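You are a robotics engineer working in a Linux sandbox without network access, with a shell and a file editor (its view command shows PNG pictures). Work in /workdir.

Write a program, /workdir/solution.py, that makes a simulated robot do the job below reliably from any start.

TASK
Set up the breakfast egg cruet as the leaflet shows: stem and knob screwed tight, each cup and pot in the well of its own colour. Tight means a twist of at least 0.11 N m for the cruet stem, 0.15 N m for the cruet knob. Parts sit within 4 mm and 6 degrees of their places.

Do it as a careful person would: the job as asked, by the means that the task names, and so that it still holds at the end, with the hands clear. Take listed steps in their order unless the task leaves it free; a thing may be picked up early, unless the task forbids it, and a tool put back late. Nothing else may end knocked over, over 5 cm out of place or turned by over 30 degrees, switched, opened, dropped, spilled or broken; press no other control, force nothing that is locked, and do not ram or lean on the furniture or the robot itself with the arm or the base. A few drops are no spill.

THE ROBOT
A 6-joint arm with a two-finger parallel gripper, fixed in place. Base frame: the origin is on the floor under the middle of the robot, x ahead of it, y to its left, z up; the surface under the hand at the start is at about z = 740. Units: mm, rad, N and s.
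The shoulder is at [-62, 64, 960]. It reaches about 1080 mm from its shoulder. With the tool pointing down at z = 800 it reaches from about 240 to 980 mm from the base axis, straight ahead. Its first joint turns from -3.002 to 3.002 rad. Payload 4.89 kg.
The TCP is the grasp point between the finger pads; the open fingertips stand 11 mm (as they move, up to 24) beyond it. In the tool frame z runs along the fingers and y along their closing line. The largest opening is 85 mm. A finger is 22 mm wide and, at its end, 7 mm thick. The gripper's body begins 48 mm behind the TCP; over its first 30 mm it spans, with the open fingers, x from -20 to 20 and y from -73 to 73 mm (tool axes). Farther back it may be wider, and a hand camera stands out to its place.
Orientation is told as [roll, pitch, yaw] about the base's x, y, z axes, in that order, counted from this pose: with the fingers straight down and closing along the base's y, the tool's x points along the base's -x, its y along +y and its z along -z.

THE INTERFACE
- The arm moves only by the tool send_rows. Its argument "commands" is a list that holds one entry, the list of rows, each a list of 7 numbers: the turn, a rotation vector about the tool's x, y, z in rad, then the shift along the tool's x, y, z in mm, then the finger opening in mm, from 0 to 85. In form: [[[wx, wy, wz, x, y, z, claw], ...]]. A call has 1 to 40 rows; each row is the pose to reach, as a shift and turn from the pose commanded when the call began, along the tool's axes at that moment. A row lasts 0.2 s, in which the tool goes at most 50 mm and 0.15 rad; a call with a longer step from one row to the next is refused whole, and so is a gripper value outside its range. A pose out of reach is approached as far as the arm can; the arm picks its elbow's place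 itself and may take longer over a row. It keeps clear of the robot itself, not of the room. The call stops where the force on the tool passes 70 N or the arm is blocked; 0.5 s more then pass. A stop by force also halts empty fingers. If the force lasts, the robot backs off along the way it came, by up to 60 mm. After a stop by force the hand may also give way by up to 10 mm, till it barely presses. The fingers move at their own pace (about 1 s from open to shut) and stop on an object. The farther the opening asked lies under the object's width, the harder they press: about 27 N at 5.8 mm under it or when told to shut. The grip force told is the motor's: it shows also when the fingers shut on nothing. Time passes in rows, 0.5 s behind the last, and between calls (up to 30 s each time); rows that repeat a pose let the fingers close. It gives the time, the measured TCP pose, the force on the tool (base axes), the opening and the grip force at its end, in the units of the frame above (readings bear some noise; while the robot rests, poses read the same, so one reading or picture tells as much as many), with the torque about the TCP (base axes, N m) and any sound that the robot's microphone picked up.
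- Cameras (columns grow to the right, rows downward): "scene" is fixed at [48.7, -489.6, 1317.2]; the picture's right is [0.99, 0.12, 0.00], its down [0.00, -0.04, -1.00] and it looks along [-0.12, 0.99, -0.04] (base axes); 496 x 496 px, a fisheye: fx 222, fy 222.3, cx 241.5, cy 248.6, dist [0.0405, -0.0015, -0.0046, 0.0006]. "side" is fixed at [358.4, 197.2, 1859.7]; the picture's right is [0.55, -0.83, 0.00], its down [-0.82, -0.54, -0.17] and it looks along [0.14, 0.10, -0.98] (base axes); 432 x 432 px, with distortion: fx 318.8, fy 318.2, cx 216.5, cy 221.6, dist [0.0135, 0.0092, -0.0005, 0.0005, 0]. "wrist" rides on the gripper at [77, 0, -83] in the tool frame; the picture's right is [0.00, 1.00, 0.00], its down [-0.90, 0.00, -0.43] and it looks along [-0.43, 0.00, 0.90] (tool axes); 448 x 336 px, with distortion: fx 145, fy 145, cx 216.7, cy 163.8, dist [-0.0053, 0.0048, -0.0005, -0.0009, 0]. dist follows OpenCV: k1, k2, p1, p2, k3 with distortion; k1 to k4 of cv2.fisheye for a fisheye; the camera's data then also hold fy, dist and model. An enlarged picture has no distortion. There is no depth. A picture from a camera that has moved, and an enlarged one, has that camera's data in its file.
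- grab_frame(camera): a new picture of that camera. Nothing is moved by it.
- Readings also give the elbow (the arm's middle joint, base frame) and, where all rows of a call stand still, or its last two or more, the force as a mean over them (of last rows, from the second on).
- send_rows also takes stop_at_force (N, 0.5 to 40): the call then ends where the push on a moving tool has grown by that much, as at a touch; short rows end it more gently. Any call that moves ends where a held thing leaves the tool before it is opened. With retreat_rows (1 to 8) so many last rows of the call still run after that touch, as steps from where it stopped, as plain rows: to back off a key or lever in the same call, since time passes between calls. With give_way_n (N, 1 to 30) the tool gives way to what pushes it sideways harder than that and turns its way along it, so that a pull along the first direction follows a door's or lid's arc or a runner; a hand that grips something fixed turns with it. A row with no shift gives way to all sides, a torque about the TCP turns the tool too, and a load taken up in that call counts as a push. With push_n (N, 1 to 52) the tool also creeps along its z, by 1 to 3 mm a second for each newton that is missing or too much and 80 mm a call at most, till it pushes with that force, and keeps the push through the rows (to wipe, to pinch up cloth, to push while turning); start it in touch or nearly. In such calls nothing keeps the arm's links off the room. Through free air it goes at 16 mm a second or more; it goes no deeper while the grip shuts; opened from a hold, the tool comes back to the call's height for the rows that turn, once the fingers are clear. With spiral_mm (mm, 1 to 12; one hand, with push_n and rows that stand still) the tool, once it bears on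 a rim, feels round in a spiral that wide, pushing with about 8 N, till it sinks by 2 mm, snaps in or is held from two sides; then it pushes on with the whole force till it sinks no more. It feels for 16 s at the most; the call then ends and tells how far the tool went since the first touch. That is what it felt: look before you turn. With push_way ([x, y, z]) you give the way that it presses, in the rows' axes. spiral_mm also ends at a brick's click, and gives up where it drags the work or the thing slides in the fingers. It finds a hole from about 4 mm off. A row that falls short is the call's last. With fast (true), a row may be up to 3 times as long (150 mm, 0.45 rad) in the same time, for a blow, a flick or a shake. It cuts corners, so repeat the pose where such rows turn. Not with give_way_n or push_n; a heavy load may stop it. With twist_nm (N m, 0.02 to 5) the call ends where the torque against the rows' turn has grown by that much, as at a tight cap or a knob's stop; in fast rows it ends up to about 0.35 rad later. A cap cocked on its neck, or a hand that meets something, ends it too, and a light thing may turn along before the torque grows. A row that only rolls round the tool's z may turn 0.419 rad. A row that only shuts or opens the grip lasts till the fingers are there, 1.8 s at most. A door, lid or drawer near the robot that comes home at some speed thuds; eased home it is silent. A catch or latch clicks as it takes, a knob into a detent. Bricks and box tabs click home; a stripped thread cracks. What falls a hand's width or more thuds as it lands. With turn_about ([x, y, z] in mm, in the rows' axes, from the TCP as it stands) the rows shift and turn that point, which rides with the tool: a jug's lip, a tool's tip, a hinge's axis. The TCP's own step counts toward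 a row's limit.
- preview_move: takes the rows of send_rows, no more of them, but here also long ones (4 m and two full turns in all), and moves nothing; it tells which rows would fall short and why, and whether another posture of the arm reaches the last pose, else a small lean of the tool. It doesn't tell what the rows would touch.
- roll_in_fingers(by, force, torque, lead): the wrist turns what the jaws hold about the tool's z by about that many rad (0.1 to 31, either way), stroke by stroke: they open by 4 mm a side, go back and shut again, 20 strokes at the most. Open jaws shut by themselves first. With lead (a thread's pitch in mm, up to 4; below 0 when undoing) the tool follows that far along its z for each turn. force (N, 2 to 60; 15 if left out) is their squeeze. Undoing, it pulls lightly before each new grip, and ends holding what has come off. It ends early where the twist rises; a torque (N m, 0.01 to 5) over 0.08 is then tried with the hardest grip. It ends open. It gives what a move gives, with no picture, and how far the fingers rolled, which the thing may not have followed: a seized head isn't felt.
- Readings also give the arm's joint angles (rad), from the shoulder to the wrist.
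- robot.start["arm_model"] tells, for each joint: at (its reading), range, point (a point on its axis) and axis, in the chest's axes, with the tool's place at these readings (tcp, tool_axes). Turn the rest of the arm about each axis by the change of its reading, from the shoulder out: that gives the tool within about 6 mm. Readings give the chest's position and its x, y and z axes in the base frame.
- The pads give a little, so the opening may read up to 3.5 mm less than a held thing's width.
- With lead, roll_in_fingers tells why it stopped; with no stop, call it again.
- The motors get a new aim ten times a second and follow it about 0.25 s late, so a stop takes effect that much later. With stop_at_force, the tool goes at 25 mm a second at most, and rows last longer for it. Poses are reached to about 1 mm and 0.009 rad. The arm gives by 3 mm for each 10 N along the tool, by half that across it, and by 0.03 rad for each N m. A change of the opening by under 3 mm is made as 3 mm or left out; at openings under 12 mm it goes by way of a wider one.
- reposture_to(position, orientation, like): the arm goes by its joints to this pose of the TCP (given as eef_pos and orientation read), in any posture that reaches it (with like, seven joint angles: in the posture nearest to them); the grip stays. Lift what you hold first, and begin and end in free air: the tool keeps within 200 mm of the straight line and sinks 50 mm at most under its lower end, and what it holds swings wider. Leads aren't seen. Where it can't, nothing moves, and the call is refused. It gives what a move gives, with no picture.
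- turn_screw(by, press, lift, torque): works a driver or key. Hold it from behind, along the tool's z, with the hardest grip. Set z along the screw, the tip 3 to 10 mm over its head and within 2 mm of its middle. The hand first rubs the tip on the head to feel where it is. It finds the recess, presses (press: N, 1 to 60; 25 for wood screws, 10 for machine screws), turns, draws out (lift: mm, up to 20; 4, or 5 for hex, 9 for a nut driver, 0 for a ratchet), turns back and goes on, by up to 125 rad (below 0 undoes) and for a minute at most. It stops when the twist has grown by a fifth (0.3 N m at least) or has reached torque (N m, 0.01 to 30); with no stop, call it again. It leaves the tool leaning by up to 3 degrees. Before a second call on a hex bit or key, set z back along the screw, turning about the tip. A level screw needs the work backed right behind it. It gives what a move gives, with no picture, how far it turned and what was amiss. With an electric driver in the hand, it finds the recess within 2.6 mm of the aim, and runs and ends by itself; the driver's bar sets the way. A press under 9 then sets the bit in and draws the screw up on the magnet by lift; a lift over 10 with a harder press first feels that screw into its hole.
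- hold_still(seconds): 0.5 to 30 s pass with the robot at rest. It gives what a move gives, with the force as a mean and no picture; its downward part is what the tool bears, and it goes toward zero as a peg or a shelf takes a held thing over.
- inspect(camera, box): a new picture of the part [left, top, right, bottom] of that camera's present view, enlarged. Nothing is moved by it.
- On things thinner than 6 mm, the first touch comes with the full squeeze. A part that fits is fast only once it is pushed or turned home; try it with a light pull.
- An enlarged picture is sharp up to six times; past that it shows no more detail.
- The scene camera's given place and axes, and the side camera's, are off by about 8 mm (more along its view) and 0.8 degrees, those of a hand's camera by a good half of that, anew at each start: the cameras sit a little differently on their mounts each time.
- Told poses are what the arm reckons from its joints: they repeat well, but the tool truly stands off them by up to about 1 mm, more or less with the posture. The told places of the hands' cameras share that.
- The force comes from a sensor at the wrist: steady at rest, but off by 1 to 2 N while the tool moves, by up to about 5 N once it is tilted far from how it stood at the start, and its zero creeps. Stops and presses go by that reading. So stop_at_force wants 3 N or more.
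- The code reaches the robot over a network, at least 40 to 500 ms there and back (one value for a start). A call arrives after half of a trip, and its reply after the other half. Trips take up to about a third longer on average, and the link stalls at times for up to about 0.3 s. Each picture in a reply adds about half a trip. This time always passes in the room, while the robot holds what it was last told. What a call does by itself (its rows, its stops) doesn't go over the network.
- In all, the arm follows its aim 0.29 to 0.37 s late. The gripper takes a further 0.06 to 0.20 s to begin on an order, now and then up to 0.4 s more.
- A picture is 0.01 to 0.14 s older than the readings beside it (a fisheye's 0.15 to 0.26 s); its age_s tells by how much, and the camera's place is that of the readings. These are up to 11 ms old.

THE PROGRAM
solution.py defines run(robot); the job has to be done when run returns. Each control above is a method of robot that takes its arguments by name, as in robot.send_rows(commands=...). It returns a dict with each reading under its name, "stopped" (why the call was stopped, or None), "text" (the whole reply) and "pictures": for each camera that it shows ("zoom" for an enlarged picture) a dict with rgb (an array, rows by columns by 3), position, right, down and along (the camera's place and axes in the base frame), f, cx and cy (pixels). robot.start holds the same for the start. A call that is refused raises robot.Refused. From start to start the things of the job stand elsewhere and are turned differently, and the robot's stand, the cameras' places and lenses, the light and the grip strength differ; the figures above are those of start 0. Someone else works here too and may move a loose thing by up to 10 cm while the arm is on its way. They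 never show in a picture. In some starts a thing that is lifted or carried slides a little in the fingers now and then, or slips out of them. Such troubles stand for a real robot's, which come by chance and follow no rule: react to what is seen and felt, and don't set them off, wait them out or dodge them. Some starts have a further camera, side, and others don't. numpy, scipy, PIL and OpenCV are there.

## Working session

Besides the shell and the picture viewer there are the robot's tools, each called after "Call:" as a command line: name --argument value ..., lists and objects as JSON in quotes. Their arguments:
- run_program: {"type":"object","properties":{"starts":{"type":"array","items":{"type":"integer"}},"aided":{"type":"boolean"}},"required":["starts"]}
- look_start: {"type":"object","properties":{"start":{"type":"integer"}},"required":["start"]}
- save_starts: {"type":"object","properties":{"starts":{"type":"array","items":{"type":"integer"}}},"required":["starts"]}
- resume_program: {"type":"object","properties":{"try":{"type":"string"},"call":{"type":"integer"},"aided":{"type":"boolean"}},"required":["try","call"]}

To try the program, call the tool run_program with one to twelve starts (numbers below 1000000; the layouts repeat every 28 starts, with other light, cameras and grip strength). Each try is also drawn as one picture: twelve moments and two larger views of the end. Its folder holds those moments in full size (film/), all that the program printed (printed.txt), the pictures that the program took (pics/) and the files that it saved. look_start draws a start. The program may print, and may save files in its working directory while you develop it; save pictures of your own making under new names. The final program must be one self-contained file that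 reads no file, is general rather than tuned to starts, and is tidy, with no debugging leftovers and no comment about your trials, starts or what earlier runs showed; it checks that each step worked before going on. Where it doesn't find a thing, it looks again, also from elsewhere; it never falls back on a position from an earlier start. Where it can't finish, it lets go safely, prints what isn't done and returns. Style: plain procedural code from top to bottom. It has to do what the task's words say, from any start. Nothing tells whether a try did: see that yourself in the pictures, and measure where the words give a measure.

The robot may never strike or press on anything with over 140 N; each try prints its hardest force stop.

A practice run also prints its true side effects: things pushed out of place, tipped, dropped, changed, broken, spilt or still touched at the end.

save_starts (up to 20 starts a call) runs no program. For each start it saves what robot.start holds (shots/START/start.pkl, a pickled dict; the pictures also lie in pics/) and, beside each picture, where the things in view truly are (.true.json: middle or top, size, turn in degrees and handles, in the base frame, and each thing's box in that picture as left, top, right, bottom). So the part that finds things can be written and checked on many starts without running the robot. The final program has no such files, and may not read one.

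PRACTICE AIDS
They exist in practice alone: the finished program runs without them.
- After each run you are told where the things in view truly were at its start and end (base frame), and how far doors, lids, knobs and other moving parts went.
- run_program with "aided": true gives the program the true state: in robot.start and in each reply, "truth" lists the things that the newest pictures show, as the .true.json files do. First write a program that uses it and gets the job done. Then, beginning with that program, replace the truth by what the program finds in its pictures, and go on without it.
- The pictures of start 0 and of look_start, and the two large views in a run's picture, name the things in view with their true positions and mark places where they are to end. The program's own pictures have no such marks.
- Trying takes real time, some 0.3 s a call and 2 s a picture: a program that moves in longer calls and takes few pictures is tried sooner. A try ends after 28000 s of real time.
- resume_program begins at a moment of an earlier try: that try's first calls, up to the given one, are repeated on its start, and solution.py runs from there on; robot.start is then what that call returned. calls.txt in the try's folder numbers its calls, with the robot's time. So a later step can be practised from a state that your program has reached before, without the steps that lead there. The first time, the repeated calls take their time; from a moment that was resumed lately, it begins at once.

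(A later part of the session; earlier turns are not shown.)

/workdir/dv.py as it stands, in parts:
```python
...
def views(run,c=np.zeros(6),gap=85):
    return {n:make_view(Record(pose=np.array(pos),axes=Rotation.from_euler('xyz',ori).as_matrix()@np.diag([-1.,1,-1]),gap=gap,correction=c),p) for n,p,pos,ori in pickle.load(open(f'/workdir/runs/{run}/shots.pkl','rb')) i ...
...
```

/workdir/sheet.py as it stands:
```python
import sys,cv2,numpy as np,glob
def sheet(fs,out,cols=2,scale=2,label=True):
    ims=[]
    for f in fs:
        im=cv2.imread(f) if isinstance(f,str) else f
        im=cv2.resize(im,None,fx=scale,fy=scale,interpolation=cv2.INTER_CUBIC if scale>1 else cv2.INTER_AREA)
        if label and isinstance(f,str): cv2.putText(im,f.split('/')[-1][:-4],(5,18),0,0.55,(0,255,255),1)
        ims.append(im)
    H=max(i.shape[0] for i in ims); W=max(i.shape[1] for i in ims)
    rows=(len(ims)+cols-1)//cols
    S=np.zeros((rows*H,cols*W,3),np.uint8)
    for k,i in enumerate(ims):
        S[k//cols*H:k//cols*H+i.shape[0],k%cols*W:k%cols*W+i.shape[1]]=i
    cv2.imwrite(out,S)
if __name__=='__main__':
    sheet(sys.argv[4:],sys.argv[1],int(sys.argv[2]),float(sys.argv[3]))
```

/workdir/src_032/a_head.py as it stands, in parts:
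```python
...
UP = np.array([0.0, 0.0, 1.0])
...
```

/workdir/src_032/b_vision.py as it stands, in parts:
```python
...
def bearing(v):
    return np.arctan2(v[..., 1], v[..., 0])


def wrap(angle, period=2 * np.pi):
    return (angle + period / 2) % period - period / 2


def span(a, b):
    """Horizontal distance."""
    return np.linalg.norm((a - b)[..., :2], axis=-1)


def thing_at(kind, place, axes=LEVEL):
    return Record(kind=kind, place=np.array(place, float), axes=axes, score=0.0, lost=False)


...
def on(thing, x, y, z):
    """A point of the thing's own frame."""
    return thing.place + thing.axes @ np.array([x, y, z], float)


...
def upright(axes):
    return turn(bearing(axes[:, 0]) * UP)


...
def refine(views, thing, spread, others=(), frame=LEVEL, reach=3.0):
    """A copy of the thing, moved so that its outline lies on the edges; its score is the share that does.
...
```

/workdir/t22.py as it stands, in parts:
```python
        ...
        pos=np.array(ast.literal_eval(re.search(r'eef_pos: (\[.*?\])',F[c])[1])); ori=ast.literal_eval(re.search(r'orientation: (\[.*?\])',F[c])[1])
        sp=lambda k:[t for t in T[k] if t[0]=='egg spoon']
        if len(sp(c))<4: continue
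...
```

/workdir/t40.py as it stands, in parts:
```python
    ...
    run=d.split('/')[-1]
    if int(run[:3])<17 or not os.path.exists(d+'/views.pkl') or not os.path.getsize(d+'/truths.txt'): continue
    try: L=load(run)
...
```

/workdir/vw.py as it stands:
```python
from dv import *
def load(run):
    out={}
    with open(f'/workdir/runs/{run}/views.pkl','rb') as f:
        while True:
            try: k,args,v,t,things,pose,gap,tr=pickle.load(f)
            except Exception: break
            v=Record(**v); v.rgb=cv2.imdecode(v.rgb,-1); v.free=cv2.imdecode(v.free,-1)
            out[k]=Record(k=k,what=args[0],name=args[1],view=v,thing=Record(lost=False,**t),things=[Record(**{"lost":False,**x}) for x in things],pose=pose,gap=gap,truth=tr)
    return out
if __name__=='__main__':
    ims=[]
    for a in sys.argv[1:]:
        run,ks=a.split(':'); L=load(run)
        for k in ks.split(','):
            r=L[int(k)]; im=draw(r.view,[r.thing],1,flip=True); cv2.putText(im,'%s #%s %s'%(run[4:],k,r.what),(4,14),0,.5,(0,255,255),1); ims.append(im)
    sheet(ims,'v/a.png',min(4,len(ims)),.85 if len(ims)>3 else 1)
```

```bash
cd /workdir; python3 - <<'EOF'
import cv2,numpy as np
from sheet import sheet
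ims=[]
for n in (383,408,418,419,427,447,466,485,505):
    im=cv2.imread(f'runs/032_start156/pics/{n:03d}_zoom.png')[::-1,::-1].copy(); cv2.putText(im,str(n),(4,18),0,.6,(0,255,255),1); ims.append(im)
sheet(ims,'v/a.png',3,1)
EOF
sed -n '376,390p' runs/032_start156/calls.txt
```

```text
376 1065.1 s send_rows
377 1070.1 s send_rows
378 1071.7 s send_rows
379 1071.9 s inspect
380 1072.2 s inspect
381 1074.7 s send_rows
382 1077.3 s send_rows
383 1080.7 s send_rows
384 1082.3 s send_rows
385 1083.8 s send_rows
386 1085.2 s send_rows
387 1087.0 s send_rows
388 1087.1 s inspect
389 1091.9 s send_rows
390 1092.1 s inspect
```

View /workdir/v/a.png

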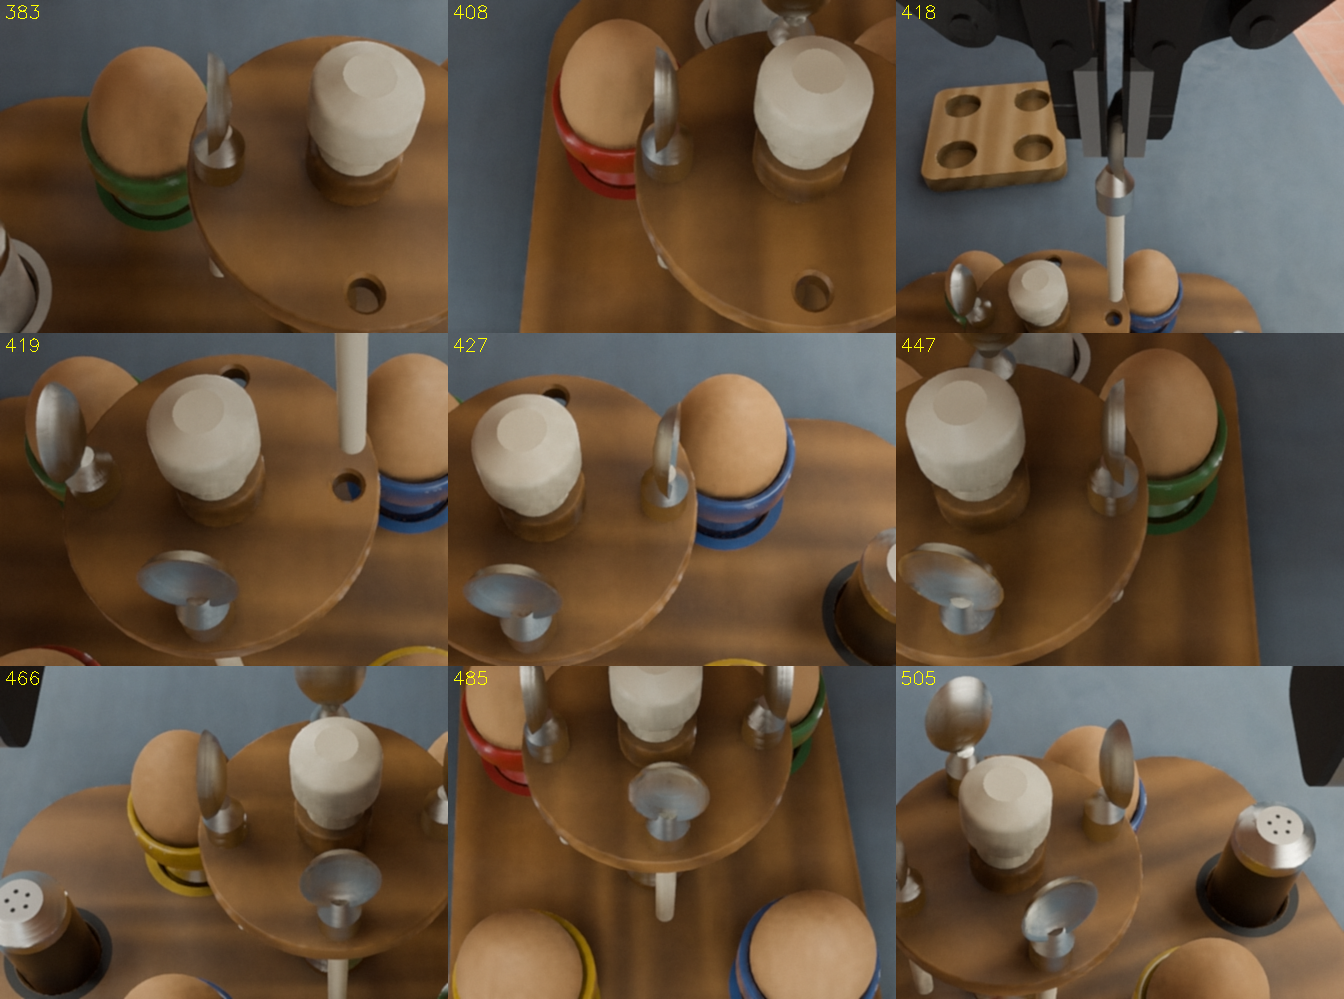

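```bash
cd /workdir; export OMP_NUM_THREADS=1 OPENBLAS_NUM_THREADS=1; cat > t46.py <<'EOF'
from vw import *
import os
rows=[]
for d in sorted(glob.glob('runs/*')):
    run=d.split('/')[-1]
    if int(run[:3])<20 or not os.path.exists(d+'/views.pkl') or not os.path.getsize(d+'/truths.txt'): continue
    for r in load(run).values():
        if r.what=='seated' and r.thing.kind in('head','spoon') and r.truth:
            T=[t for t in r.truth if t['name']=='egg spoon']; mid=on(r.thing,0,0,58)
            t=min(T,key=lambda t:np.linalg.norm(mid-t['centre']))
            if np.linalg.norm(mid-t['centre'])>6: continue
            site=thing_at('head',r.thing.place,upright(r.thing.axes)); site.place=mid-58*UP
            oth=[o for o in r.things if not(o.kind=='spoon' and span(o.place,site.place)<10)]
            true=np.degrees(wrap(np.radians(t['yaw'])-bearing(site.axes[:,0])))
            out=[true]
            for w in (0,.05,.15):
                f=refine([r.view],site,[1.5,1.5,1.5,.03,.03,w],oth); out+=[np.degrees(bearing(f.axes[:,0]@site.axes)),f.score]
            rows.append(out)
            if abs(true)>2.5 or abs(out[5])>3.5: print(run,r.k,np.array(out))
R=np.array(rows); Z=R[abs(R[:,0])<1.6]; print(len(Z)); print(np.percentile(Z,[0,1,10,50,90,99,100],axis=0))
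EOF
time timeout 280 python3 t46.py; grep -h "lowered spoon" runs/02[349]*/log.txt | awk '{print int($5+0.5)}' | sort -n | uniq -c | tr '\n' ';'
```

```text
020_start63 216 [-179.72   -0.      0.43    0.99    0.42    1.96    0.45]
020_start63 228 [-2.73  0.    0.54 -1.84  0.64 -1.98  0.63]
020_start65 111 [-2.74 -0.    0.45 -2.9   0.63 -2.98  0.63]
020_start65 115 [-3.74 -0.    0.43 -3.57  0.55 -3.74  0.55]
020_start68 108 [-3.25 -0.    0.49 -2.94  0.72 -3.05  0.71]
020_start69 248 [-4.93 -0.    0.55 -3.45  0.66 -3.71  0.67]
020_start71 241 [-2.6  -0.    0.48 -2.31  0.69 -2.41  0.7 ]
020_start72 97 [-4.22  0.    0.47 -3.96  0.65 -4.1   0.65]
020_start72 101 [-4.22  0.    0.51 -3.99  0.72 -4.08  0.72]
138
[[-1.56 -0.    0.29 -2.61  0.34 -2.88  0.32]
 [-1.27 -0.    0.33 -1.49  0.37 -1.53  0.37]
 [-0.47 -0.    0.5  -0.39  0.49 -0.37  0.49]
 [ 0.26  0.    0.58  0.17  0.59  0.17  0.59]
 [ 0.94  0.    0.68  0.87  0.69  0.97  0.69]
 [ 1.22  0.    0.72  1.22  0.74  1.49  0.74]
 [ 1.35  0.    0.72  1.31  0.76  1.59  0.76]]
      4 0;      8 7;    110 8;      5 9;      1 22;      1 28;      2 38;      1 55;      8 65;      2 66;      2 71;      1 73;      1 81;      1 84;      1 86;      2 87;      5 88;real	0m57.696s
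user	0m50.526s
sys	0m2.007s
```

```bash
cd /workdir && cmp solution.py final_032.py && echo same && wc -l solution.py && grep -n "def let_go" -A45 src/e_task.py && grep -n "def install" -A90 src/e_task.py
```

```text
same
1779 solution.py
509:def let_go(job, part):
510-    """Opens the fingers and draws back; a spoon turns as it slides down, so it is squared once more by its bowl."""
511-    again, job.held = job.held and part.grip is BOWL, None
512-    opening = min(85, max(job.gap, part.grip.width) + 10)
513-    for step in [opening, 0, opening] if again else [opening]:
514-        set_opening(job, step)
515-    withdraw(job)
516-
517-
518-def approach(job, part):
519-    """Brings the open hand over the part and finds it there; returns the pose to take it in, or None."""
520-    grip = best_pose(job, *choose_grip(job, part), False)
521-    for _ in range(4):
522-        job.opening = opening_for(part)
523-        travel(job, backed(grip, 75))
524-        if not confirm(job, part):
525-            break
526-        grip = best_pose(job, *choose_grip(job, part), True)
527-        if near(job, backed(grip, 75), 15, 0.2):
528-            job.opening = opening_for(part)
529-            return grip
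530-    return None
531-
532-
533-def close_on(job, part, grip):
534-    """Feels its way to the pose and shuts the fingers there; True if they then hold something as wide as the part."""
535-    follow(job, [*line(job.pose, backed(grip, 45)), backed(grip, 45)])
536-    settle(job, backed(grip, 45))
537-    touched = feel(job, grip, 5.0)
538-    if touched and not near(job, grip, 3, 0.1):
539-        note("touched on the way", title(part), job.pose - grip, job.stopped)
540-        return False
541-    settle(job, shifted(job.pose, UP) if touched else grip)
542-    set_opening(job, part.grip.width - EGG_SQUEEZE if part.kind == "egg" else 0)
543-    note("closed", title(part), part.grip, job.gap, job.pose - grip, job.force, touched)
544-    narrowest = job.opening + 1.5 if is_makeshift(part) else part.grip.width - 3
545-    return narrowest < job.gap < part.grip.width + 3
546-
547-
548-def draw_out(job):
549-    """Takes the held part out from under the ring or the rack, where a fallen one may have come to lie."""
550-    steps = grid(np.zeros(3), 90, 10)
551-    ends = shifted(np.tile(job.pose, (len(steps), 1)), steps)
552-    room = np.minimum(clearance(job, ends, job.opening, loaded=True),
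553-                      clearance(job, shifted(ends, -steps / 2), job.opening, loaded=True, under=True))
554-    end = ends[np.argmax(np.minimum(room, 3) - 0.02 * span(ends, job.pose))]
740:def install(job, part):
741-    """Makes one attempt to put a part into its seat, from wherever it is."""
742-    if part.seat is None:
743-        assign_holes(job)
744-    if part.lost:
745-        relocate(job, part)
746-    if part.done:
747-        return
748-    if neighbour := in_the_way(job, part):
749-        note("making room", title(neighbour))
750-        pick(job, neighbour)
751-        return
752-    if not pick(job, part):
753-        return
754-    fit_to_seat = is_supported(job, part) and not part.fallen and abs(upright_lean(job)) <= MOST_LEAN.get(part.kind, 1)
755-    if not fit_to_seat or not bring(job, part) or part.kind in THREADED and not screw(job, part):
756-        return
757-    if job.held:
758-        let_go(job, part)
759-    if part.fixed or shows_seated(job, part, [portrait(job, site_of(job, part), 12)]):
760-        count_seated(job, part)
761-    else:
762-        part.lost = True
763-
764-
765-def next_part(job):
766-    """A part that has gone astray, else the first in the leaflet's order that is to do and has something to rest on."""
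767-    for part in sorted(job.parts, key=lambda part: not part.astray):
768-        if (part.astray or is_supported(job, part)) and not part.done and not part.fixed and part.tries < TRIES:
769-            return part
770-    return None
771-
772-
773-def assemble(job):
774-    """Installs part after part; the cruet is looked over after any trouble and at the end."""
775-    while job.time < PATIENCE and (part := next_part(job)):
776-        smooth = attempt(job, install, part)
777-        part.tries += 1 if smooth else 2
778-        free_hand(job)
779-        if job.handled and not (smooth and next_part(job)):
780-            attempt(job, review)
781-
782-
783-def new_job(robot):
784-    job = Record(robot=robot, parts=[], things=[], wells={}, held=None, handled=False, opening=85.0,
785-                 aim=thing_at("aim", SHOULDER), correction=np.zeros(6))
786-    for kind, colour in PARTS:
787-        job.parts.append(Record(kind=kind, colour=colour, grip=GRIPS[kind][0], place=SHOULDER, axes=LEVEL, score=0.0, stand=None,
788-                                lost=True, astray=False, fallen=False, done=False, fixed=False, slack=False, tries=0, failed=[]))
789-    read(job, robot.start)
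790-    job.lens = lens_of(job, robot.start["pictures"]["wrist"])
791-    return job
792-
793-
794-def run(robot):
795-    job = new_job(robot)
796-    try:
797-        survey(job)
798-        note("things", *job.things)
799-        assign_seats(job)
800-        assemble(job)
801-        travel(job, within_reach(np.r_[job.pose[:2], 1100, job.pose[3], 0], 150))
802-    except (Stuck, robot.Refused) as trouble:
803-        print(f"Stopped: {trouble}.")
804-        note("STOPPED", trouble)
805-    missing = [title(part) + " not tight" * part.slack for part in job.parts if part.slack or not part.done]
806-    print("Not done: " + ", ".join(missing) + "." if missing else "The cruet is set up.")
```

```bash
cd /workdir && sed -n 1,260p src/e_task.py
```

```text
# ---------------------------------------------------------------- where parts belong
# A berth names a kind of part, the thing that it rests on (support), its place on that (seat), its tilt there,
# and the two heights of SEATS. Each part carries its own final berth.

def assign_seats(job):
    stem, ring = job.parts[:2]
    cups = [part for part in job.parts if part.kind == "cup"]
    for part in job.parts:
        (part.entry, part.rest), part.tilt = SEATS[part.kind], 0.0
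        if part.kind == "stem":
            part.support, part.seat = job.base, (0, 0, DECK)
        elif part.kind == "ring":
            part.support, part.seat = stem, (0, 0, 90)
        elif part.kind == "knob":
            part.support, part.seat = ring, (0, 0, 20)
        elif part.kind in ("cup", "pot"):
            part.support, part.seat = job.base, (*job.wells[part.colour], WELL_FLOOR)
        elif part.kind == "egg":
            part.support, part.seat = cups.pop(), (0, 0, 26.5)
        else:
            part.support, part.seat = ring, None


def assign_holes(job):
    """Shares out the ring's holes so that the hand can bring each spoon to its own."""
    spoons, seats = job.parts[-4:], [(*hole, -62) for hole in RING_HOLES]
    merit = np.zeros((4, 4))
    for (i, spoon), (k, seat) in product(enumerate(spoons), enumerate(seats)):
        spoon.seat = seat
        merit[i, k] = max(-99, choose_grip(job, spoon)[1].max())
    for spoon, k in zip(spoons, max(permutations(range(4)), key=lambda order: merit[range(4), order].sum())):
        spoon.seat = seats[k]


def site_of(job, berth):
    """A part as it stands in the berth: square with the base, a spoon with its hollow side outward."""
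    place, axes = on(berth.support, *berth.seat), job.base.axes
    if berth.kind == "spoon":
        quarters = np.round(bearing((place - berth.support.place) @ axes) / (np.pi / 2))
        axes = turn((quarters + 1) * np.pi / 2 * UP) @ axes
    return thing_at(berth.kind, place, axes)


def empty_spot(job, part):
    """A new place on the table for a part, within easy reach and with much room round it."""
    hull = cv2.convexHull(job.footprints)
    places = table_places(job.base.place, 400, 15)
    places = places[[cv2.pointPolygonTest(hull, tuple(place[:2]), False) > 0 for place in places]]
    merit = np.minimum(room_at(places, others(job, part)), 120) - 0.02 * span(places, job.pose[:3])
    merit -= 30 * (span(places, job.pose[:3]) < 70) + 0.5 * np.maximum(np.abs(span(places, SHOULDER) - 680) - 110, 0)
    return places[merit.argmax()]


def spare_berth(job):
    """Where the held part can wait: in its hole of the rack or on an empty spot, lying if the hand cannot right it."""
    part, lean = job.held, upright_lean(job)
    tilt = np.sign(lean) * max(FALLEN[part.kind], abs(lean) - EASY_LEAN) * (abs(lean) > LEANS.max() + 0.03)
    if part.kind == "spoon" and not tilt:
        return Record(kind="spoon", support=job.rack, seat=part.home, tilt=0.0, entry=70, rest=max(8, 90 - part.grip.height))
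    spot = thing_at("table", empty_spot(job, part))
    return Record(kind=part.kind, support=spot, seat=(0, 0, foot_height(part.kind, tilt)), tilt=tilt, entry=8, rest=0)


def title(part):
    return f"{part.colour} {part.kind}" if part.kind in ("cup", "pot") else part.kind


# ---------------------------------------------------------------- planning grips

def round_yaws(site, first, step):
    """Yaws all round from the first, wound so that the wrist can take them at the site."""
    middle = bearing(site.place - SHOULDER) - np.arcsin(min(1.0, 134 / span(site.place, SHOULDER)))
    return middle + wrap(first + np.arange(0, YAWS, step) * 2 * np.pi / YAWS - middle)


def grips_at(site, grip):
    """The poses, by lean and yaw, that hold a part at the site; for a tilted one the first yaw is that of its tilt."""
    yaw, lean = np.meshgrid(round_yaws(site, bearing(site.axes[:, 2 if tilt_of(site) > UPRIGHT else 1]), 1), LEANS)
    poses = np.dstack([np.zeros(yaw.shape + (3,)), yaw, lean])
    pad = np.dstack([np.clip(20 * lean, -7, 7) * site.axes[2, 2], 0 * lean, 0 * lean + fingertip(grip.width) - 5])
    return shifted(poses, on(site, 0, 0, grip.height) - (tool_axes(poses) @ pad[..., None])[..., 0])


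def merits(job, poses, opening, spare, lift, under=False):
    """How good the poses are to come to and to rise from: mostly the room (mm) round the hand."""
    flat = poses.reshape(-1, 5)
    stops = [backed(flat, 75), backed(flat, 35), flat, shifted(flat, lift * UP)]
    possible = np.all([posture(stop).possible for stop in stops], axis=0)
    room = np.min([clearance(job, stop[possible], opening, spare, under=under and k > 0) for k, stop in enumerate(stops)], axis=0)
    merit = np.full(len(flat), -np.inf)
    merit[possible] = np.minimum(room, 9) + 5 * np.minimum(room - 2, 0)
    merit -= np.maximum(7 * flat[:, 4], -12 * flat[:, 4]) + 0.2 * np.abs(posture(flat).wound)
    return merit.reshape(poses.shape[:-1])


def lift_of(part):
    """How far a part has to rise to be clear of what it stands on or in."""
    return part.entry + 15 if part.place[2] > TABLE + 6 else 25


def opening_for(part):
    """The opening to come over a part with; one that has gone astray is often close beside something."""
    return part.grip.width + (11.0 if part.astray else 18.0)


def is_makeshift(part):
    return part.grip not in (GRIPS[part.kind][0], HANDLE)


def rate_grips(job, part):
    """The poses to take the part in with its grip, and how good each is for taking it and for what is to follow."""
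    width, grips = part.grip.width, grips_at(part, part.grip)
    rise = np.zeros(grips.shape[:2])
    if part.fallen or part.kind == "egg" or part.kind == "spoon" and part.stand is not job.rack:
        rise = np.clip(2.8 - clearance(job, grips.reshape(-1, 5), width, [part], under=True), 0, 8).reshape(rise.shape)
    grips = shifted(grips, rise[..., None] * UP)
    merit = merits(job, grips, opening_for(part), [part], lift_of(part), part.astray) - 0.5 * rise
    for failed in part.failed:
        merit -= 5 * (np.abs(wrap(grips[..., 3] - failed[3], np.pi)) < 0.4) * (span(grips, failed) < 40)
    if part.fallen:
        tilt, ways = tilt_of(part), heading(np.arange(YAWS) * 2 * np.pi / YAWS - np.radians(part.grip.skew))
        righted = np.abs(wrap(LEANS[:, None] + np.arctan2(np.sin(tilt) * ways[:, 0], np.cos(tilt))))
        if not is_makeshift(part):  # Best is a grip from which it can be stood up, else one from which it can be laid down.
            gain = 18 * (righted <= LEANS.max()) + 12 * (righted < 1.95 + EASY_LEAN) + 12 * (1 - righted / np.pi)
            merit += gain * (merit > -15)
        merit[:, np.abs(np.sin(tilt) * ways[:, 1]) > 0.12] = -np.inf
        return grips.reshape(-1, 5), merit.ravel()
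    if part.kind == "spoon":
        merit[:, np.arange(YAWS) % (YAWS // 2) != YAWS // 4] = -np.inf
        merit[LEANS < 0] -= 6
    merit[np.abs(LEANS) > MOST_LEAN.get(part.kind, 1)] -= 4
    if part.kind not in THREADED:
        step = YAW_STEPS.get(part.kind, 1)
        spare = [part] + [part.support] * (part.kind == "egg")
        seated = shifted(grips_at(site_of(job, part), part.grip), part.rest * UP)
        later = merits(job, seated, width + 10, spare, part.entry + HOVER)
        if part.kind == "spoon":  # It can also be hung back, turned, and taken afresh.
            later = np.maximum(later, -18)
        merit += np.tile(later.reshape(len(LEANS), -1, step).max(1), YAWS // step)
    return grips.reshape(-1, 5), merit.ravel()


def choose_grip(job, part):
    """Gives the part the grip that suits how it lies; returns the poses for that and their merits."""
    options = []
    for grip in [grip for grip in GRIPS[part.kind] if grip is not BOWL] if part.fallen else GRIPS[part.kind][:1]:
        part.grip = grip
        options.append((grip, *rate_grips(job, part)))
    part.grip, poses, merit = max(options, key=lambda option: option[2].max())
    return poses, merit


def in_the_way(job, part):
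    """The cup, pot or egg to set aside because it hems in a part that has gone astray, or None."""
    if not part.astray or part.stand or choose_grip(job, part)[1].max() > -12:
        return None
    spine = np.linspace(part.place, on(part, 0, 0, PROFILES[part.kind][-1][1]), 8)
    free = [other for other in others(job, part, *[other.stand for other in job.parts]) if other.kind in ("cup", "pot", "egg")]
    nearest = min(free, key=lambda other: room_at(spine, [other]).min(), default=None)
    return nearest if nearest and room_at(spine, [nearest]).min() < 55 else None


def best_pose(job, poses, merit, stay):
    """The pose of most merit; once the hand is there, small gains are not worth a turn."""
    best = np.argmax(merit - stay * np.minimum(1.5, 20 * np.abs(poses[:, 3:] - job.pose[3:]).sum(1)))
    note("best", merit[best], poses[best])
    if merit[best] < -25:
        raise Stuck("the hand has no room there")
    return poses[best]


def upright_lean(job):
    """The hand's lean at which the held part stands upright."""
    return np.arctan2(-job.hold.axes[0, 2], -job.hold.axes[2, 2])


def carrying_poses(job, place, yaws, lean):
    """The poses, one for each yaw, that have the held part's foot at the place."""
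    poses = np.c_[np.zeros((len(yaws), 3)), yaws, np.full(len(yaws), lean)]
    return shifted(poses, place - tool_axes(poses) @ job.hold.place)


def plan_seating(job, berth, stay):
    """The best pose that has the held part in the berth."""
    part, site, lean = job.held, site_of(job, berth), upright_lean(job) - berth.tilt
    if berth is part and part.kind in YAW_STEPS:
        twist = bearing(tool_axes(np.r_[0, 0, 0, 0, lean]) @ job.hold.axes[:, 0])
        yaws = round_yaws(site, bearing(site.axes[:, 0]) - twist, YAW_STEPS[part.kind])
    else:
        yaws = round_yaws(site, job.pose[3], 1)
    poses = carrying_poses(job, site.place, yaws, lean)
    if berth.tilt:
        poses[:, :2] = site.place[:2]
    spare = [berth.support] * (part.kind == "egg")
    merit = merits(job, shifted(poses, berth.rest * UP), part.grip.width + 10, spare, berth.entry + HOVER)
    if berth is part and part.kind in THREADED:
        merit -= 2 * posture(poses).wound
    if berth.support is job.rack:
        merit += 5 * tool_axes(poses) @ job.hold.axes[:, 0] @ job.rack.axes[:, 0]
    if berth.tilt:  # A part is laid down so that the hand has room to right it, at this yaw or at the opposite one.
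        same, opposite = [merits(job, shifted(poses * [0, 0, 0, 1, 0] + [0, 0, 0, 0, lean], site.place + 26 * UP), 60, [], 25)
                          for lean in np.sign(berth.tilt) * np.array([-0.8, 0.8])]
        merit += 0.5 * np.maximum(np.maximum(same, np.roll(opposite, YAWS // 2)), -30)
    return best_pose(job, poses, merit, stay)


# ---------------------------------------------------------------- looking closely

def portrait(job, part, margin):
    """An enlarged picture of a part."""
    radii, heights = np.array(PROFILES[part.kind]).T
    return close_up(job, [part.place, on(part, 0, 0, 116 if part.kind == "spoon" else heights.max())], radii.max() + margin)


def stations(job, place, back, height):
    """Takes the hand to three sides of a place in turn: so far back from it, and at least so high."""
    for yaw in bearing(place - SHOULDER) + np.array([1.6, 0, -1.9]):
        poses = np.array([within_reach(np.r_[(place - back * heading(yaw))[:2], height + rise, yaw, 0], inward)
                          for rise, inward in ((0, 0), (30, 0), (60, 30), (110, 70), (200, 150))])
        travel(job, poses[np.minimum(clearance(job, poses, 40, loaded=True), 30).argmax()])
        if not job.held and job.opening < 85:
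            set_opening(job, 85)
        yield


def fit_holes(job, view, ring, width):
    """The ring, turned by up to the width and shifted so that its four holes and its rim lie on the edges."""
    holes = search([view], "holes", ring.place[None], [ring.axes @ spin for spin in yaws(-width, width + 0.01, 0.02)], 1.5)
    return refine([view], holes, [1, 1, 0.3, 0, 0, 0.04], others(job, job.parts[1]), reach=2.0)


def confirm(job, part):
    """Looks at a part before it is taken and takes over its exact place; False if it is not there."""
    if part.stand is job.rack:
        check_board(job, job.rack)
    if part.kind == "spoon" and not part.fallen:
        return True
    view = portrait(job, part, 14)
    found = search([view], part.kind, grid(part.place, 9, 1), [part.axes], 1.5)
    found = refine([view], found, [2, 2, 0.3, 0, 0, 0.03 * part.fallen], others(job, part))
    found.tint = colour_of([view], found)
    note("confirm", title(part), found, found.place - part.place, found.tint, view=view, thing=found)
    if found.score < 0.35:
        part.lost = True
        return False
    part.place, part.axes = found.place, fit_holes(job, view, found, 0.78).axes if part.kind == "ring" else found.axes
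    if part.kind in ("cup", "pot") and not part.fallen and not part.done:
        rivals = [other for other in job.parts if other.kind == part.kind and not other.done and not other.fallen]
        owner = max(rivals, key=lambda other: likeness(found, other) + 0.01 * (other is part))
        part.place, part.lost, owner.place, owner.lost = owner.place, owner.lost, part.place, part.lost
    return not part.lost


def hand_frame(job):
    """The tool's axes as they would be without its lean."""
    return tool_axes(np.r_[0, 0, 0, job.pose[3], 0])
```

```bash
cd /workdir && sed -n 260,510p src/e_task.py; sed -n 554,740p src/e_task.py
```

```text
def take_hold(job, part, seen):
    job.held, part.place, part.axes, part.stand = part, seen.place, seen.axes, None
    job.hold = Record(place=(seen.place - job.pose[:3]) @ job.axes, axes=job.axes.T @ seen.axes, loose=is_makeshift(part))


def check_hold(job):
    """Measures whether the held part has slid down between the pads, and how a spoon hangs."""
    part, frame = job.held, hand_frame(job)
    if part.grip is BOWL and job.pose[4] < -0.04:
        return  # The camera looks along the spoon, whose bowl then hides its handle.
    view = portrait(job, part, 16)
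    spread = np.array([1, 1, 0, 0.015, 0.02, 0] if part.kind == "spoon" else [0, 0.3, 0, 0, 0, 0])
    fits = [refine([view], part, spread, frame=frame, reach=2.5)]
    for slide in range(0, 25, 3):
        lower_down = thing_at(part.kind, part.place - slide * UP, part.axes)
        fits.append(refine([view], lower_down, spread + [0, 0, 1.5, 0, 0, 0], frame=frame, reach=2.5))
        fits[-1].score -= 0.06 + 0.003 * slide
    found = max(fits, key=lambda fit: fit.score)
    if part.place[2] - found.place[2] < 2.0:
        found = fits[0]
    note("hold", title(part), job.gap, *[f"{f.score:.2f} {np.round((f.place - part.place) @ frame, 1)}" for f in (fits[0], max(fits[1:], key=lambda fit: fit.score))], "SLID" * (found is not fits[0]), view=view, thing=found)
    take_hold(job, part, found)


def move_along(job, thing, seen):
    """Takes over a thing's newly seen place, for it and for all that stands on it."""
    spin = seen.axes @ thing.axes.T
    for part in job.parts:
        if part.stand is thing:
            move_along(job, part, thing_at(part.kind, seen.place + spin @ (part.place - thing.place), spin @ part.axes))
    thing.place, thing.axes = seen.place, seen.axes


def check_board(job, board):
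    """Measures where the base or the rack is now, and searches for it if it has been moved."""
    view = look(job, (40, 0, 400, 270))
    found = refine([view], board, [1.5, 1.5, 0, 0, 0, 0.01], others(job))
    note("board", found, found.place - board.place, view=view, thing=found)
    if found.score < 0.45:
        views = [close_up(job, [board.place], 280) for _ in stations(job, board.place, -30, 1100)]
        yaw = bearing(board.axes[:, 0])
        found = find_board(views, board.kind, grid(board.place, 160, 8), yaws(yaw - 1.5, yaw + 1.5, 0.08), 3)
        note("board searched", found, found.place - board.place, view=views[1], thing=found)
        if found.score < 0.35:
            raise Stuck(f"the {board.kind} was not found")
    move_along(job, board, found)


def check_berth(job, berth):
    """Measures where the thing that a berth lies on is now."""
    support = berth.support
    if support.kind == "table":
        return
    if support is job.rack or berth.kind not in ("egg", "spoon"):
        check_board(job, job.rack if support is job.rack else job.base)
        return
    view = portrait(job, support, 6)
    if support.kind == "ring":
        narrow, wide = [fit_holes(job, view, support, width) for width in (0.06, 0.78)]
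        found = wide if wide.score > narrow.score + 0.1 else narrow
    else:
        found = refine([view], support, [1.5, 1.5, 0.2, 0, 0, 0], others(job, support))
    note("support", title(support), found, found.place - support.place, view=view, thing=found)
    if found.score < 0.25:
        raise Stuck(f"the {title(support)} is not where it was")
    move_along(job, support, found)


def in_seat(job, part, seen):
    site = site_of(job, part)
    square = part.kind != "spoon" or abs(bearing(seen.axes[:, 0] @ site.axes)) < 0.07
    return np.linalg.norm(middle_of(seen) - middle_of(site)) < 4.5 and tilt_of(seen) < UPRIGHT and square


def fit_lean(views, egg, things):
    """The egg with its true tilt, which changes its outline so little that each view has to be fitted by itself."""
    fits = [refine([view], egg, [4, 4, 1.5, 0.15, 0.15, 0], things) for view in views]
    weights = [(fit.score * share_shown(view, fit, things)) ** 2 + 1e-6 for view, fit in zip(views, fits)]
    tip = turn(np.cross(egg.axes[:, 2], np.average([fit.axes[:, 2] for fit in fits], axis=0, weights=weights)))
    return Record(**{**vars(egg), "place": middle_of(egg) + tip @ (egg.place - middle_of(egg)), "axes": tip @ egg.axes})


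def shows_seated(job, part, views):
    """Whether the views show the part in its seat; of a spoon only the head can be seen there."""
    site = site_of(job, part)
    site.kind = "head" if part.kind == "spoon" else part.kind
    found = refine(views, site, [1.5, 1.5, 1.5, 0.03, 0.03, 0], others(job, part))
    note("seated" if len(views) == 1 else "reviewed", title(part), found, found.place - site.place, np.degrees(tilt_of(found)), view=views[-1], thing=found)
    found.kind = part.kind
    if part.kind == "ring" and not part.fixed:
        twists = [bearing(fit_holes(job, view, found, 0.78).axes[:, 0] @ site.axes) for view in views]
        note("ring twists", np.degrees(wrap(np.array(twists), np.pi / 2)))
        found.score *= np.median(np.abs(wrap(np.array(twists), np.pi / 2))) < 0.05
    if part.kind == "egg":
        found = fit_lean(views, found, others(job, part))
        note("egg lean", np.degrees(tilt_of(found)))
    return found.score > CLEARLY[part.kind] and in_seat(job, part, found)


def count_seated(job, part):
    site = site_of(job, part)
    part.place, part.axes, part.stand = site.place, site.axes, part.support
    part.done, part.lost, part.astray, part.fallen = True, False, False, False


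def review(job):
    """Looks at the cruet from three sides; a loose part that no longer shows in its seat counts as lost."""
    views = {part: [] for part in job.parts if part.done or part.fixed}
    for _ in stations(job, job.base.place, 60, 1000):
        check_board(job, job.base)
        for part in views:
            views[part].append(portrait(job, part, 12))
    for part in views:
        part.done = shows_seated(job, part, views[part])
    for part in views:
        part.lost = not part.done and not part.fixed
    job.handled = False


# ---------------------------------------------------------------- finding a lost part

def likely_poses(job, views, part, centre, radius, postures):
    """The likeliest poses of a part round a place. A posture is a tilt, with the heights of what it may rest on."""
    known, places, guesses = others(job, part), grid(centre, radius, min(4, radius / 6)), []
    rough, among = [halved(without(view, known)) for view in views], places[room_at(places, known) < 12]
    for tilt, heights in postures:
        guesses += guess_poses(rough, part.kind, np.vstack([places] + [among + height * UP for height in heights]), tilt)
    for guess in guesses:
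        guess.tint = colour_of(views, guess)
    guesses.sort(key=lambda guess: -likeness(guess, part, 0.27) * is_possible(job, part, guess))
    site = site_of(job, part)
    seated = [thing_at(part.kind, site.place + rise * UP, site.axes) for rise in (0, 12) if span(site.place, centre) < radius]
    fits = [fit_freely(job, views, part, guess) for guess in distinct(guesses, 14) + seated]
    return sorted(fits, key=lambda fit: -fit.score)


def find_hanging(job, views, spoon, foot):
    """The spoon as it would hang in a hole, turned and rated by how its head shows."""
    head = search(views, "head", foot[None], yaws(0, 2 * np.pi, 0.13), 1.3, len(views))
    head = refine(views, head, [1.5, 1.5, 1, 0.02, 0.02, 0.1], others(job, spoon))
    note("hanging", head, view=views[1], thing=head)
    head.kind, head.score = "spoon", head.score + 0.15
    return head


def look_closely(job, part, spot, views):
    """The best pose of a lost part in close views of a spot: it may stand, lie, lean or hang in a hole."""
    postures = [(tilt, (10, 18, 27, 36, 46, 56, 84)) for tilt in (0, FALLEN[part.kind])]
    step = 0.14 if part.kind in ("spoon", "stem") else 0.28
    postures += [(tilt, (10, 18, 36)) for tilt in np.arange(step, 2.2 if step < 0.2 else np.pi, step)]
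    found = likely_poses(job, views, part, spot, 60, postures)
    found += likely_poses(job, views, part, spot_of(found[0]), 10, postures)
    if part.kind == "spoon":
        feet = on(job.rack, *part.home), site_of(job, part).place
        found += [find_hanging(job, views, part, foot) for foot in feet if span(foot, spot) < 60]
    return max(found, key=lambda fit: fit.score)


def spot_of(part):
    return np.r_[middle_of(part)[:2], TABLE]


def haunts(job, part):
    """Spots where a lost part may be: where it was last, then whatever looks like it, area by area ever farther away."""
    tried = [spot_of(part)]
    yield tried[:1]
    postures = [(0, [DECK]), (FALLEN[part.kind], [DECK, 2 * DECK])] + [(np.pi, [DECK])] * (part.kind in ("knob", "cup", "pot"))
    tiles = table_places(job.base.place, 640, 280)
    for centre in [tried[0], *sorted(tiles[room_at(tiles, [job.leaflet]) > 0], key=lambda tile: span(tile, tried[0]))]:
        views = [close_up(job, [centre], 200) for _ in stations(job, centre, -30, 1010)]
        offers, known = likely_poses(job, views, part, centre, 200, postures), len(tried)
        note("wide", title(part), centre, *[(round(float(f.score), 2), middle_of(f).round()) for f in offers[:3]], view=views[1], thing=offers[0])
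        for found in offers[:4]:
            if found.score > 0.3 and span(np.array(tried), middle_of(found)).min() > 30:
                tried.append(spot_of(found))
        yield tried[known:]


def examine(job, part, spot):
    """The best pose of a lost part at or near a spot; the part counts as done if it shows in its seat there."""
    may_stay = part.kind not in THREADED and not (part.kind == "spoon" and part.astray)
    for _ in range(2):
        views = [close_up(job, [spot, spot + 130 * UP], 80) for _ in stations(job, spot, 50, 915)]
        if may_stay and span(spot, site_of(job, part).place) < 50 and shows_seated(job, part, views):
            count_seated(job, part)
            return site_of(job, part)
        found = look_closely(job, part, spot, views)
        note("close", title(part), found, np.degrees(tilt_of(found)), view=views[0], thing=found)
        note("close2", title(part), view=views[1], thing=found)
        note("close3", title(part), view=views[2], thing=found)
        if found.score < 0.4 or found.score > 0.75 or span(spot_of(found), spot) < 40:
            break
        spot = spot_of(found)
    return found


def track_down(job, part):
    """The likeliest pose of a lost part; the farther the search has gone, the less clear a find will do."""
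    best, site, known = thing_at(part.kind, part.place), site_of(job, part), others(job, part)
    if part.kind == "egg" and span(part.place, site.place) < 10:  # It may only lean in its cup, which takes close views to see.
        views = [portrait(job, site, 12) for _ in stations(job, site.place, 50, 915)]
        best = refine(views, fit_lean(views, site, known), [1.5, 1.5, 1.5, 0, 0, 0], known)
        note("leaning", best, np.degrees(tilt_of(best)), view=views[0], thing=best)
    for count, spots in enumerate(haunts(job, part)):
        enough = np.interp(count, [0, 3], [CLEAR_FIND, FAIR_FIND])
        for spot in spots:
            if best.score < enough and not part.done:
                best = max(best, examine(job, part, spot), key=lambda fit: fit.score)
        if best.score > enough or part.done or job.time > PATIENCE:
            break
    return best


def relocate(job, part):
    """Finds a lost part and takes over its pose; it may turn out to be in its seat."""
    part.stand = None
    best = track_down(job, part)
    if part.done:
        return
    if best.score < POOR_FIND:
        part.tries += 5
        raise Stuck("it was not found")
    if in_seat(job, part, best) and part.kind in ("cup", "pot", "egg", "spoon"):
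        count_seated(job, part)
        return
    part.place, part.axes, part.lost, part.astray = best.place, best.axes, False, True
    part.fallen = tilt_of(best) > (0.4 if part.kind == "spoon" else UPRIGHT)
    if not part.fallen:
        height = GRIPS[part.kind][0].height
        part.place, part.axes = on(best, 0, 0, height) - height * UP, upright(best.axes)
        for level in TABLE + np.array([0, WELL_FLOOR, DECK]) if part.kind != "spoon" else []:
            if abs(part.place[2] - level) < 3.5:
                part.place[2] = level
        for stand, seat in ((job.rack, part.home), (part.support, part.seat)) if part.kind == "spoon" else []:
            if span(part.place, on(stand, *seat)) < 5:
                part.stand = stand


# ---------------------------------------------------------------- picking and placing

def near(job, pose, shift, angle):
    return np.linalg.norm(job.pose[:3] - pose[:3]) < shift and np.abs(job.pose[3:] - pose[3:]).max() < angle


def withdraw(job):
    follow(job, [*line(job.pose, backed(job.pose, 75)), backed(job.pose, 75), backed(job.pose, 75)])


def let_go(job, part):
    """Opens the fingers and draws back; a spoon turns as it slides down, so it is squared once more by its bowl."""
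    end = ends[np.argmax(np.minimum(room, 3) - 0.02 * span(ends, job.pose))]
    note("draw out", end - job.pose, room.max())
    if span(end, job.pose) > 1:
        feel(job, end, 3.0, 6.0)


def pick(job, part):
    """Takes the part and lifts it clear; False if it has to be tried again."""
    grip = approach(job, part)
    if grip is None:
        return False
    job.handled, part.done = True, False
    if close_on(job, part, grip):
        off_centre = job.axes[:, 1] * ((on(part, 0, 0, part.grip.height) - job.pose[:3]) @ job.axes[:, 1])
        take_hold(job, part, thing_at(part.kind, part.place - off_centre, part.axes))
        if part.kind != "spoon" and not part.fallen:
            view = portrait(job, part, 10)
            found = refine([view], part, [1.5, 0.2, 0, 0, 0, 0], frame=hand_frame(job), reach=3.5)
            note("taken", title(part), found, (found.place - part.place) @ hand_frame(job), view=view, thing=found)
            take_hold(job, part, found)
        grip = job.pose
        if not feel(job, shifted(grip, lift_of(part) * UP), 5.0, 12.0) or "force" not in str(job.stopped):
            draw_out(job)
            part.astray = False
            return True
        settle(job, grip)
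    note("BAD GRIP", title(part), job.gap, job.stopped)
    part.lost, part.failed = True, part.failed + [grip]
    if job.opening < part.grip.width:
        let_go(job, part)
    else:
        withdraw(job)
    return False


def lower(job, pose, berth):
    """Lowers the held part until it touches or is down; returns how high over the pose it then is."""
    hangs = berth.kind == "spoon" and not berth.tilt
    axis, entry, rest = job.held.axes[:, 2] if hangs else UP, berth.entry, berth.rest
    if not feel(job, shifted(pose, (entry + 7) * UP), 4.0):
        settle(job, shifted(pose, (entry + 7) * UP))
        marks = [(entry - 3, 1.3), (rest + 3, 4.0)] * (entry > rest + 10) + [(rest if hangs else rest - 10, 1.3)]
        for height, step in marks:
            if feel(job, shifted(pose, entry * UP + (height - entry) * axis), step):
                break
    return job.pose[2] - pose[2]


def bring(job, berth):
    """Carries the held part into a berth; True once it rests there."""
    pose, misses = plan_seating(job, berth, False), 0
    for _ in range(12):
        travel(job, shifted(pose, (berth.entry + HOVER) * UP))
        check_hold(job)
        check_berth(job, berth)
        pose = plan_seating(job, berth, True)
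        if not near(job, shifted(pose, (job.pose[2] - pose[2]) * UP), 6, 0.06):
            continue
        if misses > 1:
            pose = shifted(pose, 0.9 * np.sqrt(misses) * heading(2.4 * misses))
        height = lower(job, pose, berth)
        note("lowered", title(job.held), height, job.pose - pose, job.force, job.gap)
        halfway = (berth.entry + berth.rest) / 2
        if berth is job.held and berth.kind in THREADED and height < berth.entry + 8:
            for feeling in ({}, {"spiral_mm": 3}):
                if job.pose[2] - pose[2] > halfway:
                    read(job, job.robot.send_rows(commands=[[[0.0] * 7] * 8], push_n=PUSH, **feeling))
                    note("spiral", feeling, job.pose - pose, job.force, job.stopped)
            return True
        down = max(min(berth.rest + 4, halfway), berth.entry - (18 if berth.kind == "ring" else 25))
        if height < down or berth.support.kind == "table":
            if berth.support.kind == "cup":
                follow(job, [shifted(job.pose, 2.5 * UP)] * 2)  # Else the fingers drag the cup's rim as they open.
            return True
        misses += 1
        follow(job, line(job.pose, shifted(job.pose, (pose[2] + berth.entry + HOVER - job.pose[2]) * UP), 10.0))
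    return False


def let_down(job, part):
    """Lowers the held part till it touches something and lets go; it then has to be found again."""
    feel(job, np.r_[job.pose[:2], TABLE + 27, job.pose[3:]], 3.0)
    part.lost = True
    let_go(job, part)


def put_down(job, part):
    """Sets the held part aside: into a spare berth or, if it is not held squarely, on an empty spot as it hangs."""
    if job.hold.loose:
        spot = empty_spot(job, part) + (70 + job.pose[2] - part.place[2]) * UP
        travel(job, within_reach(np.r_[spot, bearing(spot - SHOULDER), job.pose[4]]))
        let_down(job, part)
    elif bring(job, berth := spare_berth(job)):
        let_go(job, part)
        part.lost = part.fallen or part.kind == "spoon"
        if not part.lost:
            part.place, part.axes = berth.support.place, upright(part.axes)


def attempt(job, step, *parts):
    """Does a step; False if it met with trouble."""
    try:
        step(job, *parts)
    except (Stuck, job.robot.Refused) as trouble:
        print(f"Trouble with the {title(parts[0]) if parts else 'cruet'}: {trouble}.")
        note("STUCK", step.__name__, *map(title, parts), trouble)
        return False
    return True


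def free_hand(job):
    """Puts down what the hand holds: aside if that can be done, else where it is."""
    for step in (put_down, put_down, let_down, let_down):
        if job.held:
            attempt(job, step, job.held)


# ---------------------------------------------------------------- screwing

def load_on(job):
    """The downward force on the hand at rest."""
    reply = job.robot.hold_still(seconds=0.5)
    read(job, reply)
    return -reply["wrist_force"][2]


def start_thread(job):
    """Gives the held part most of a turn under a light push; True if its thread then holds against a light pull."""
    angles = np.linspace(0, (2.9 - posture(job.pose).wound) / 2, 21)[1:]
    for _ in range(2):
        follow(job, carrying_poses(job, job.held.place, job.pose[3] - angles, job.pose[4]), push_n=PUSH)
        note("turned", job.force, job.pose, job.stopped)
    start, pushed = job.pose, max(0.0, -load_on(job))
    caught = feel(job, shifted(start, 7 * UP), 0.8, pushed + 3.0) or load_on(job) > BASE_WEIGHT / 2
    note("pulled", caught, pushed, job.force, job.pose - start, job.stopped)
    if caught:
        follow(job, [start] * 5, push_n=PUSH / 2)
        note("back", job.force, job.pose - start)
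    else:
        settle(job, shifted(start, 20 * UP))
    return caught


def tighten(job, part):
    """Turns the part with the full grip until it resists with its twist; False if it did not within a stroke."""
    if posture(job.pose).wound > 1.2:
        follow(job, line(job.pose, job.pose + [0, 0, 0, 2, 0]))
    set_opening(job, 0)
    rows = [[0.0, 0.0, 0.03 * k, 0.0, 0.0, 0.0, 0.0] for k in range(1, 41)]
    read(job, job.robot.send_rows(commands=[rows], twist_nm=TWIST))
    note("tighten", title(part), job.force, job.gap, job.stopped)
    tight = "torque" in str(job.stopped) and abs(job.gap - part.grip.width) < 4
    set_opening(job, part.grip.width + 10)
    return tight


def screw(job, part):
    """Screws the held part, which rests on its stud, home and tight; False if its thread does not catch."""
    if not start_thread(job):
        return False
    job.held, part.slack, part.fixed, part.support.fixed = None, True, True, True
    slid = job.pose[2] - grips_at(site_of(job, part), part.grip)[0, 0, 2] - 4
    if slid > 3:
        set_opening(job, part.grip.width + 10)
        settle(job, shifted(job.pose, -slid * UP))
    for _ in range(4):
        read(job, job.robot.roll_in_fingers(by=31, force=15, torque=0.06, lead=1.0))
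        note("rolled", title(part), job.pose, job.force, job.stopped)
        if job.stopped:
            break
    job.opening, firm = part.grip.width + 10.0, 0
    for _ in range(10):
        firm = firm + 1 if tighten(job, part) else 0
        if firm == 2:
            part.slack = False
            break
    withdraw(job)
    return True


# ---------------------------------------------------------------- the job

def is_supported(job, part):
    return part.support is job.base or part.support.done or part.support.fixed


def install(job, part):
```

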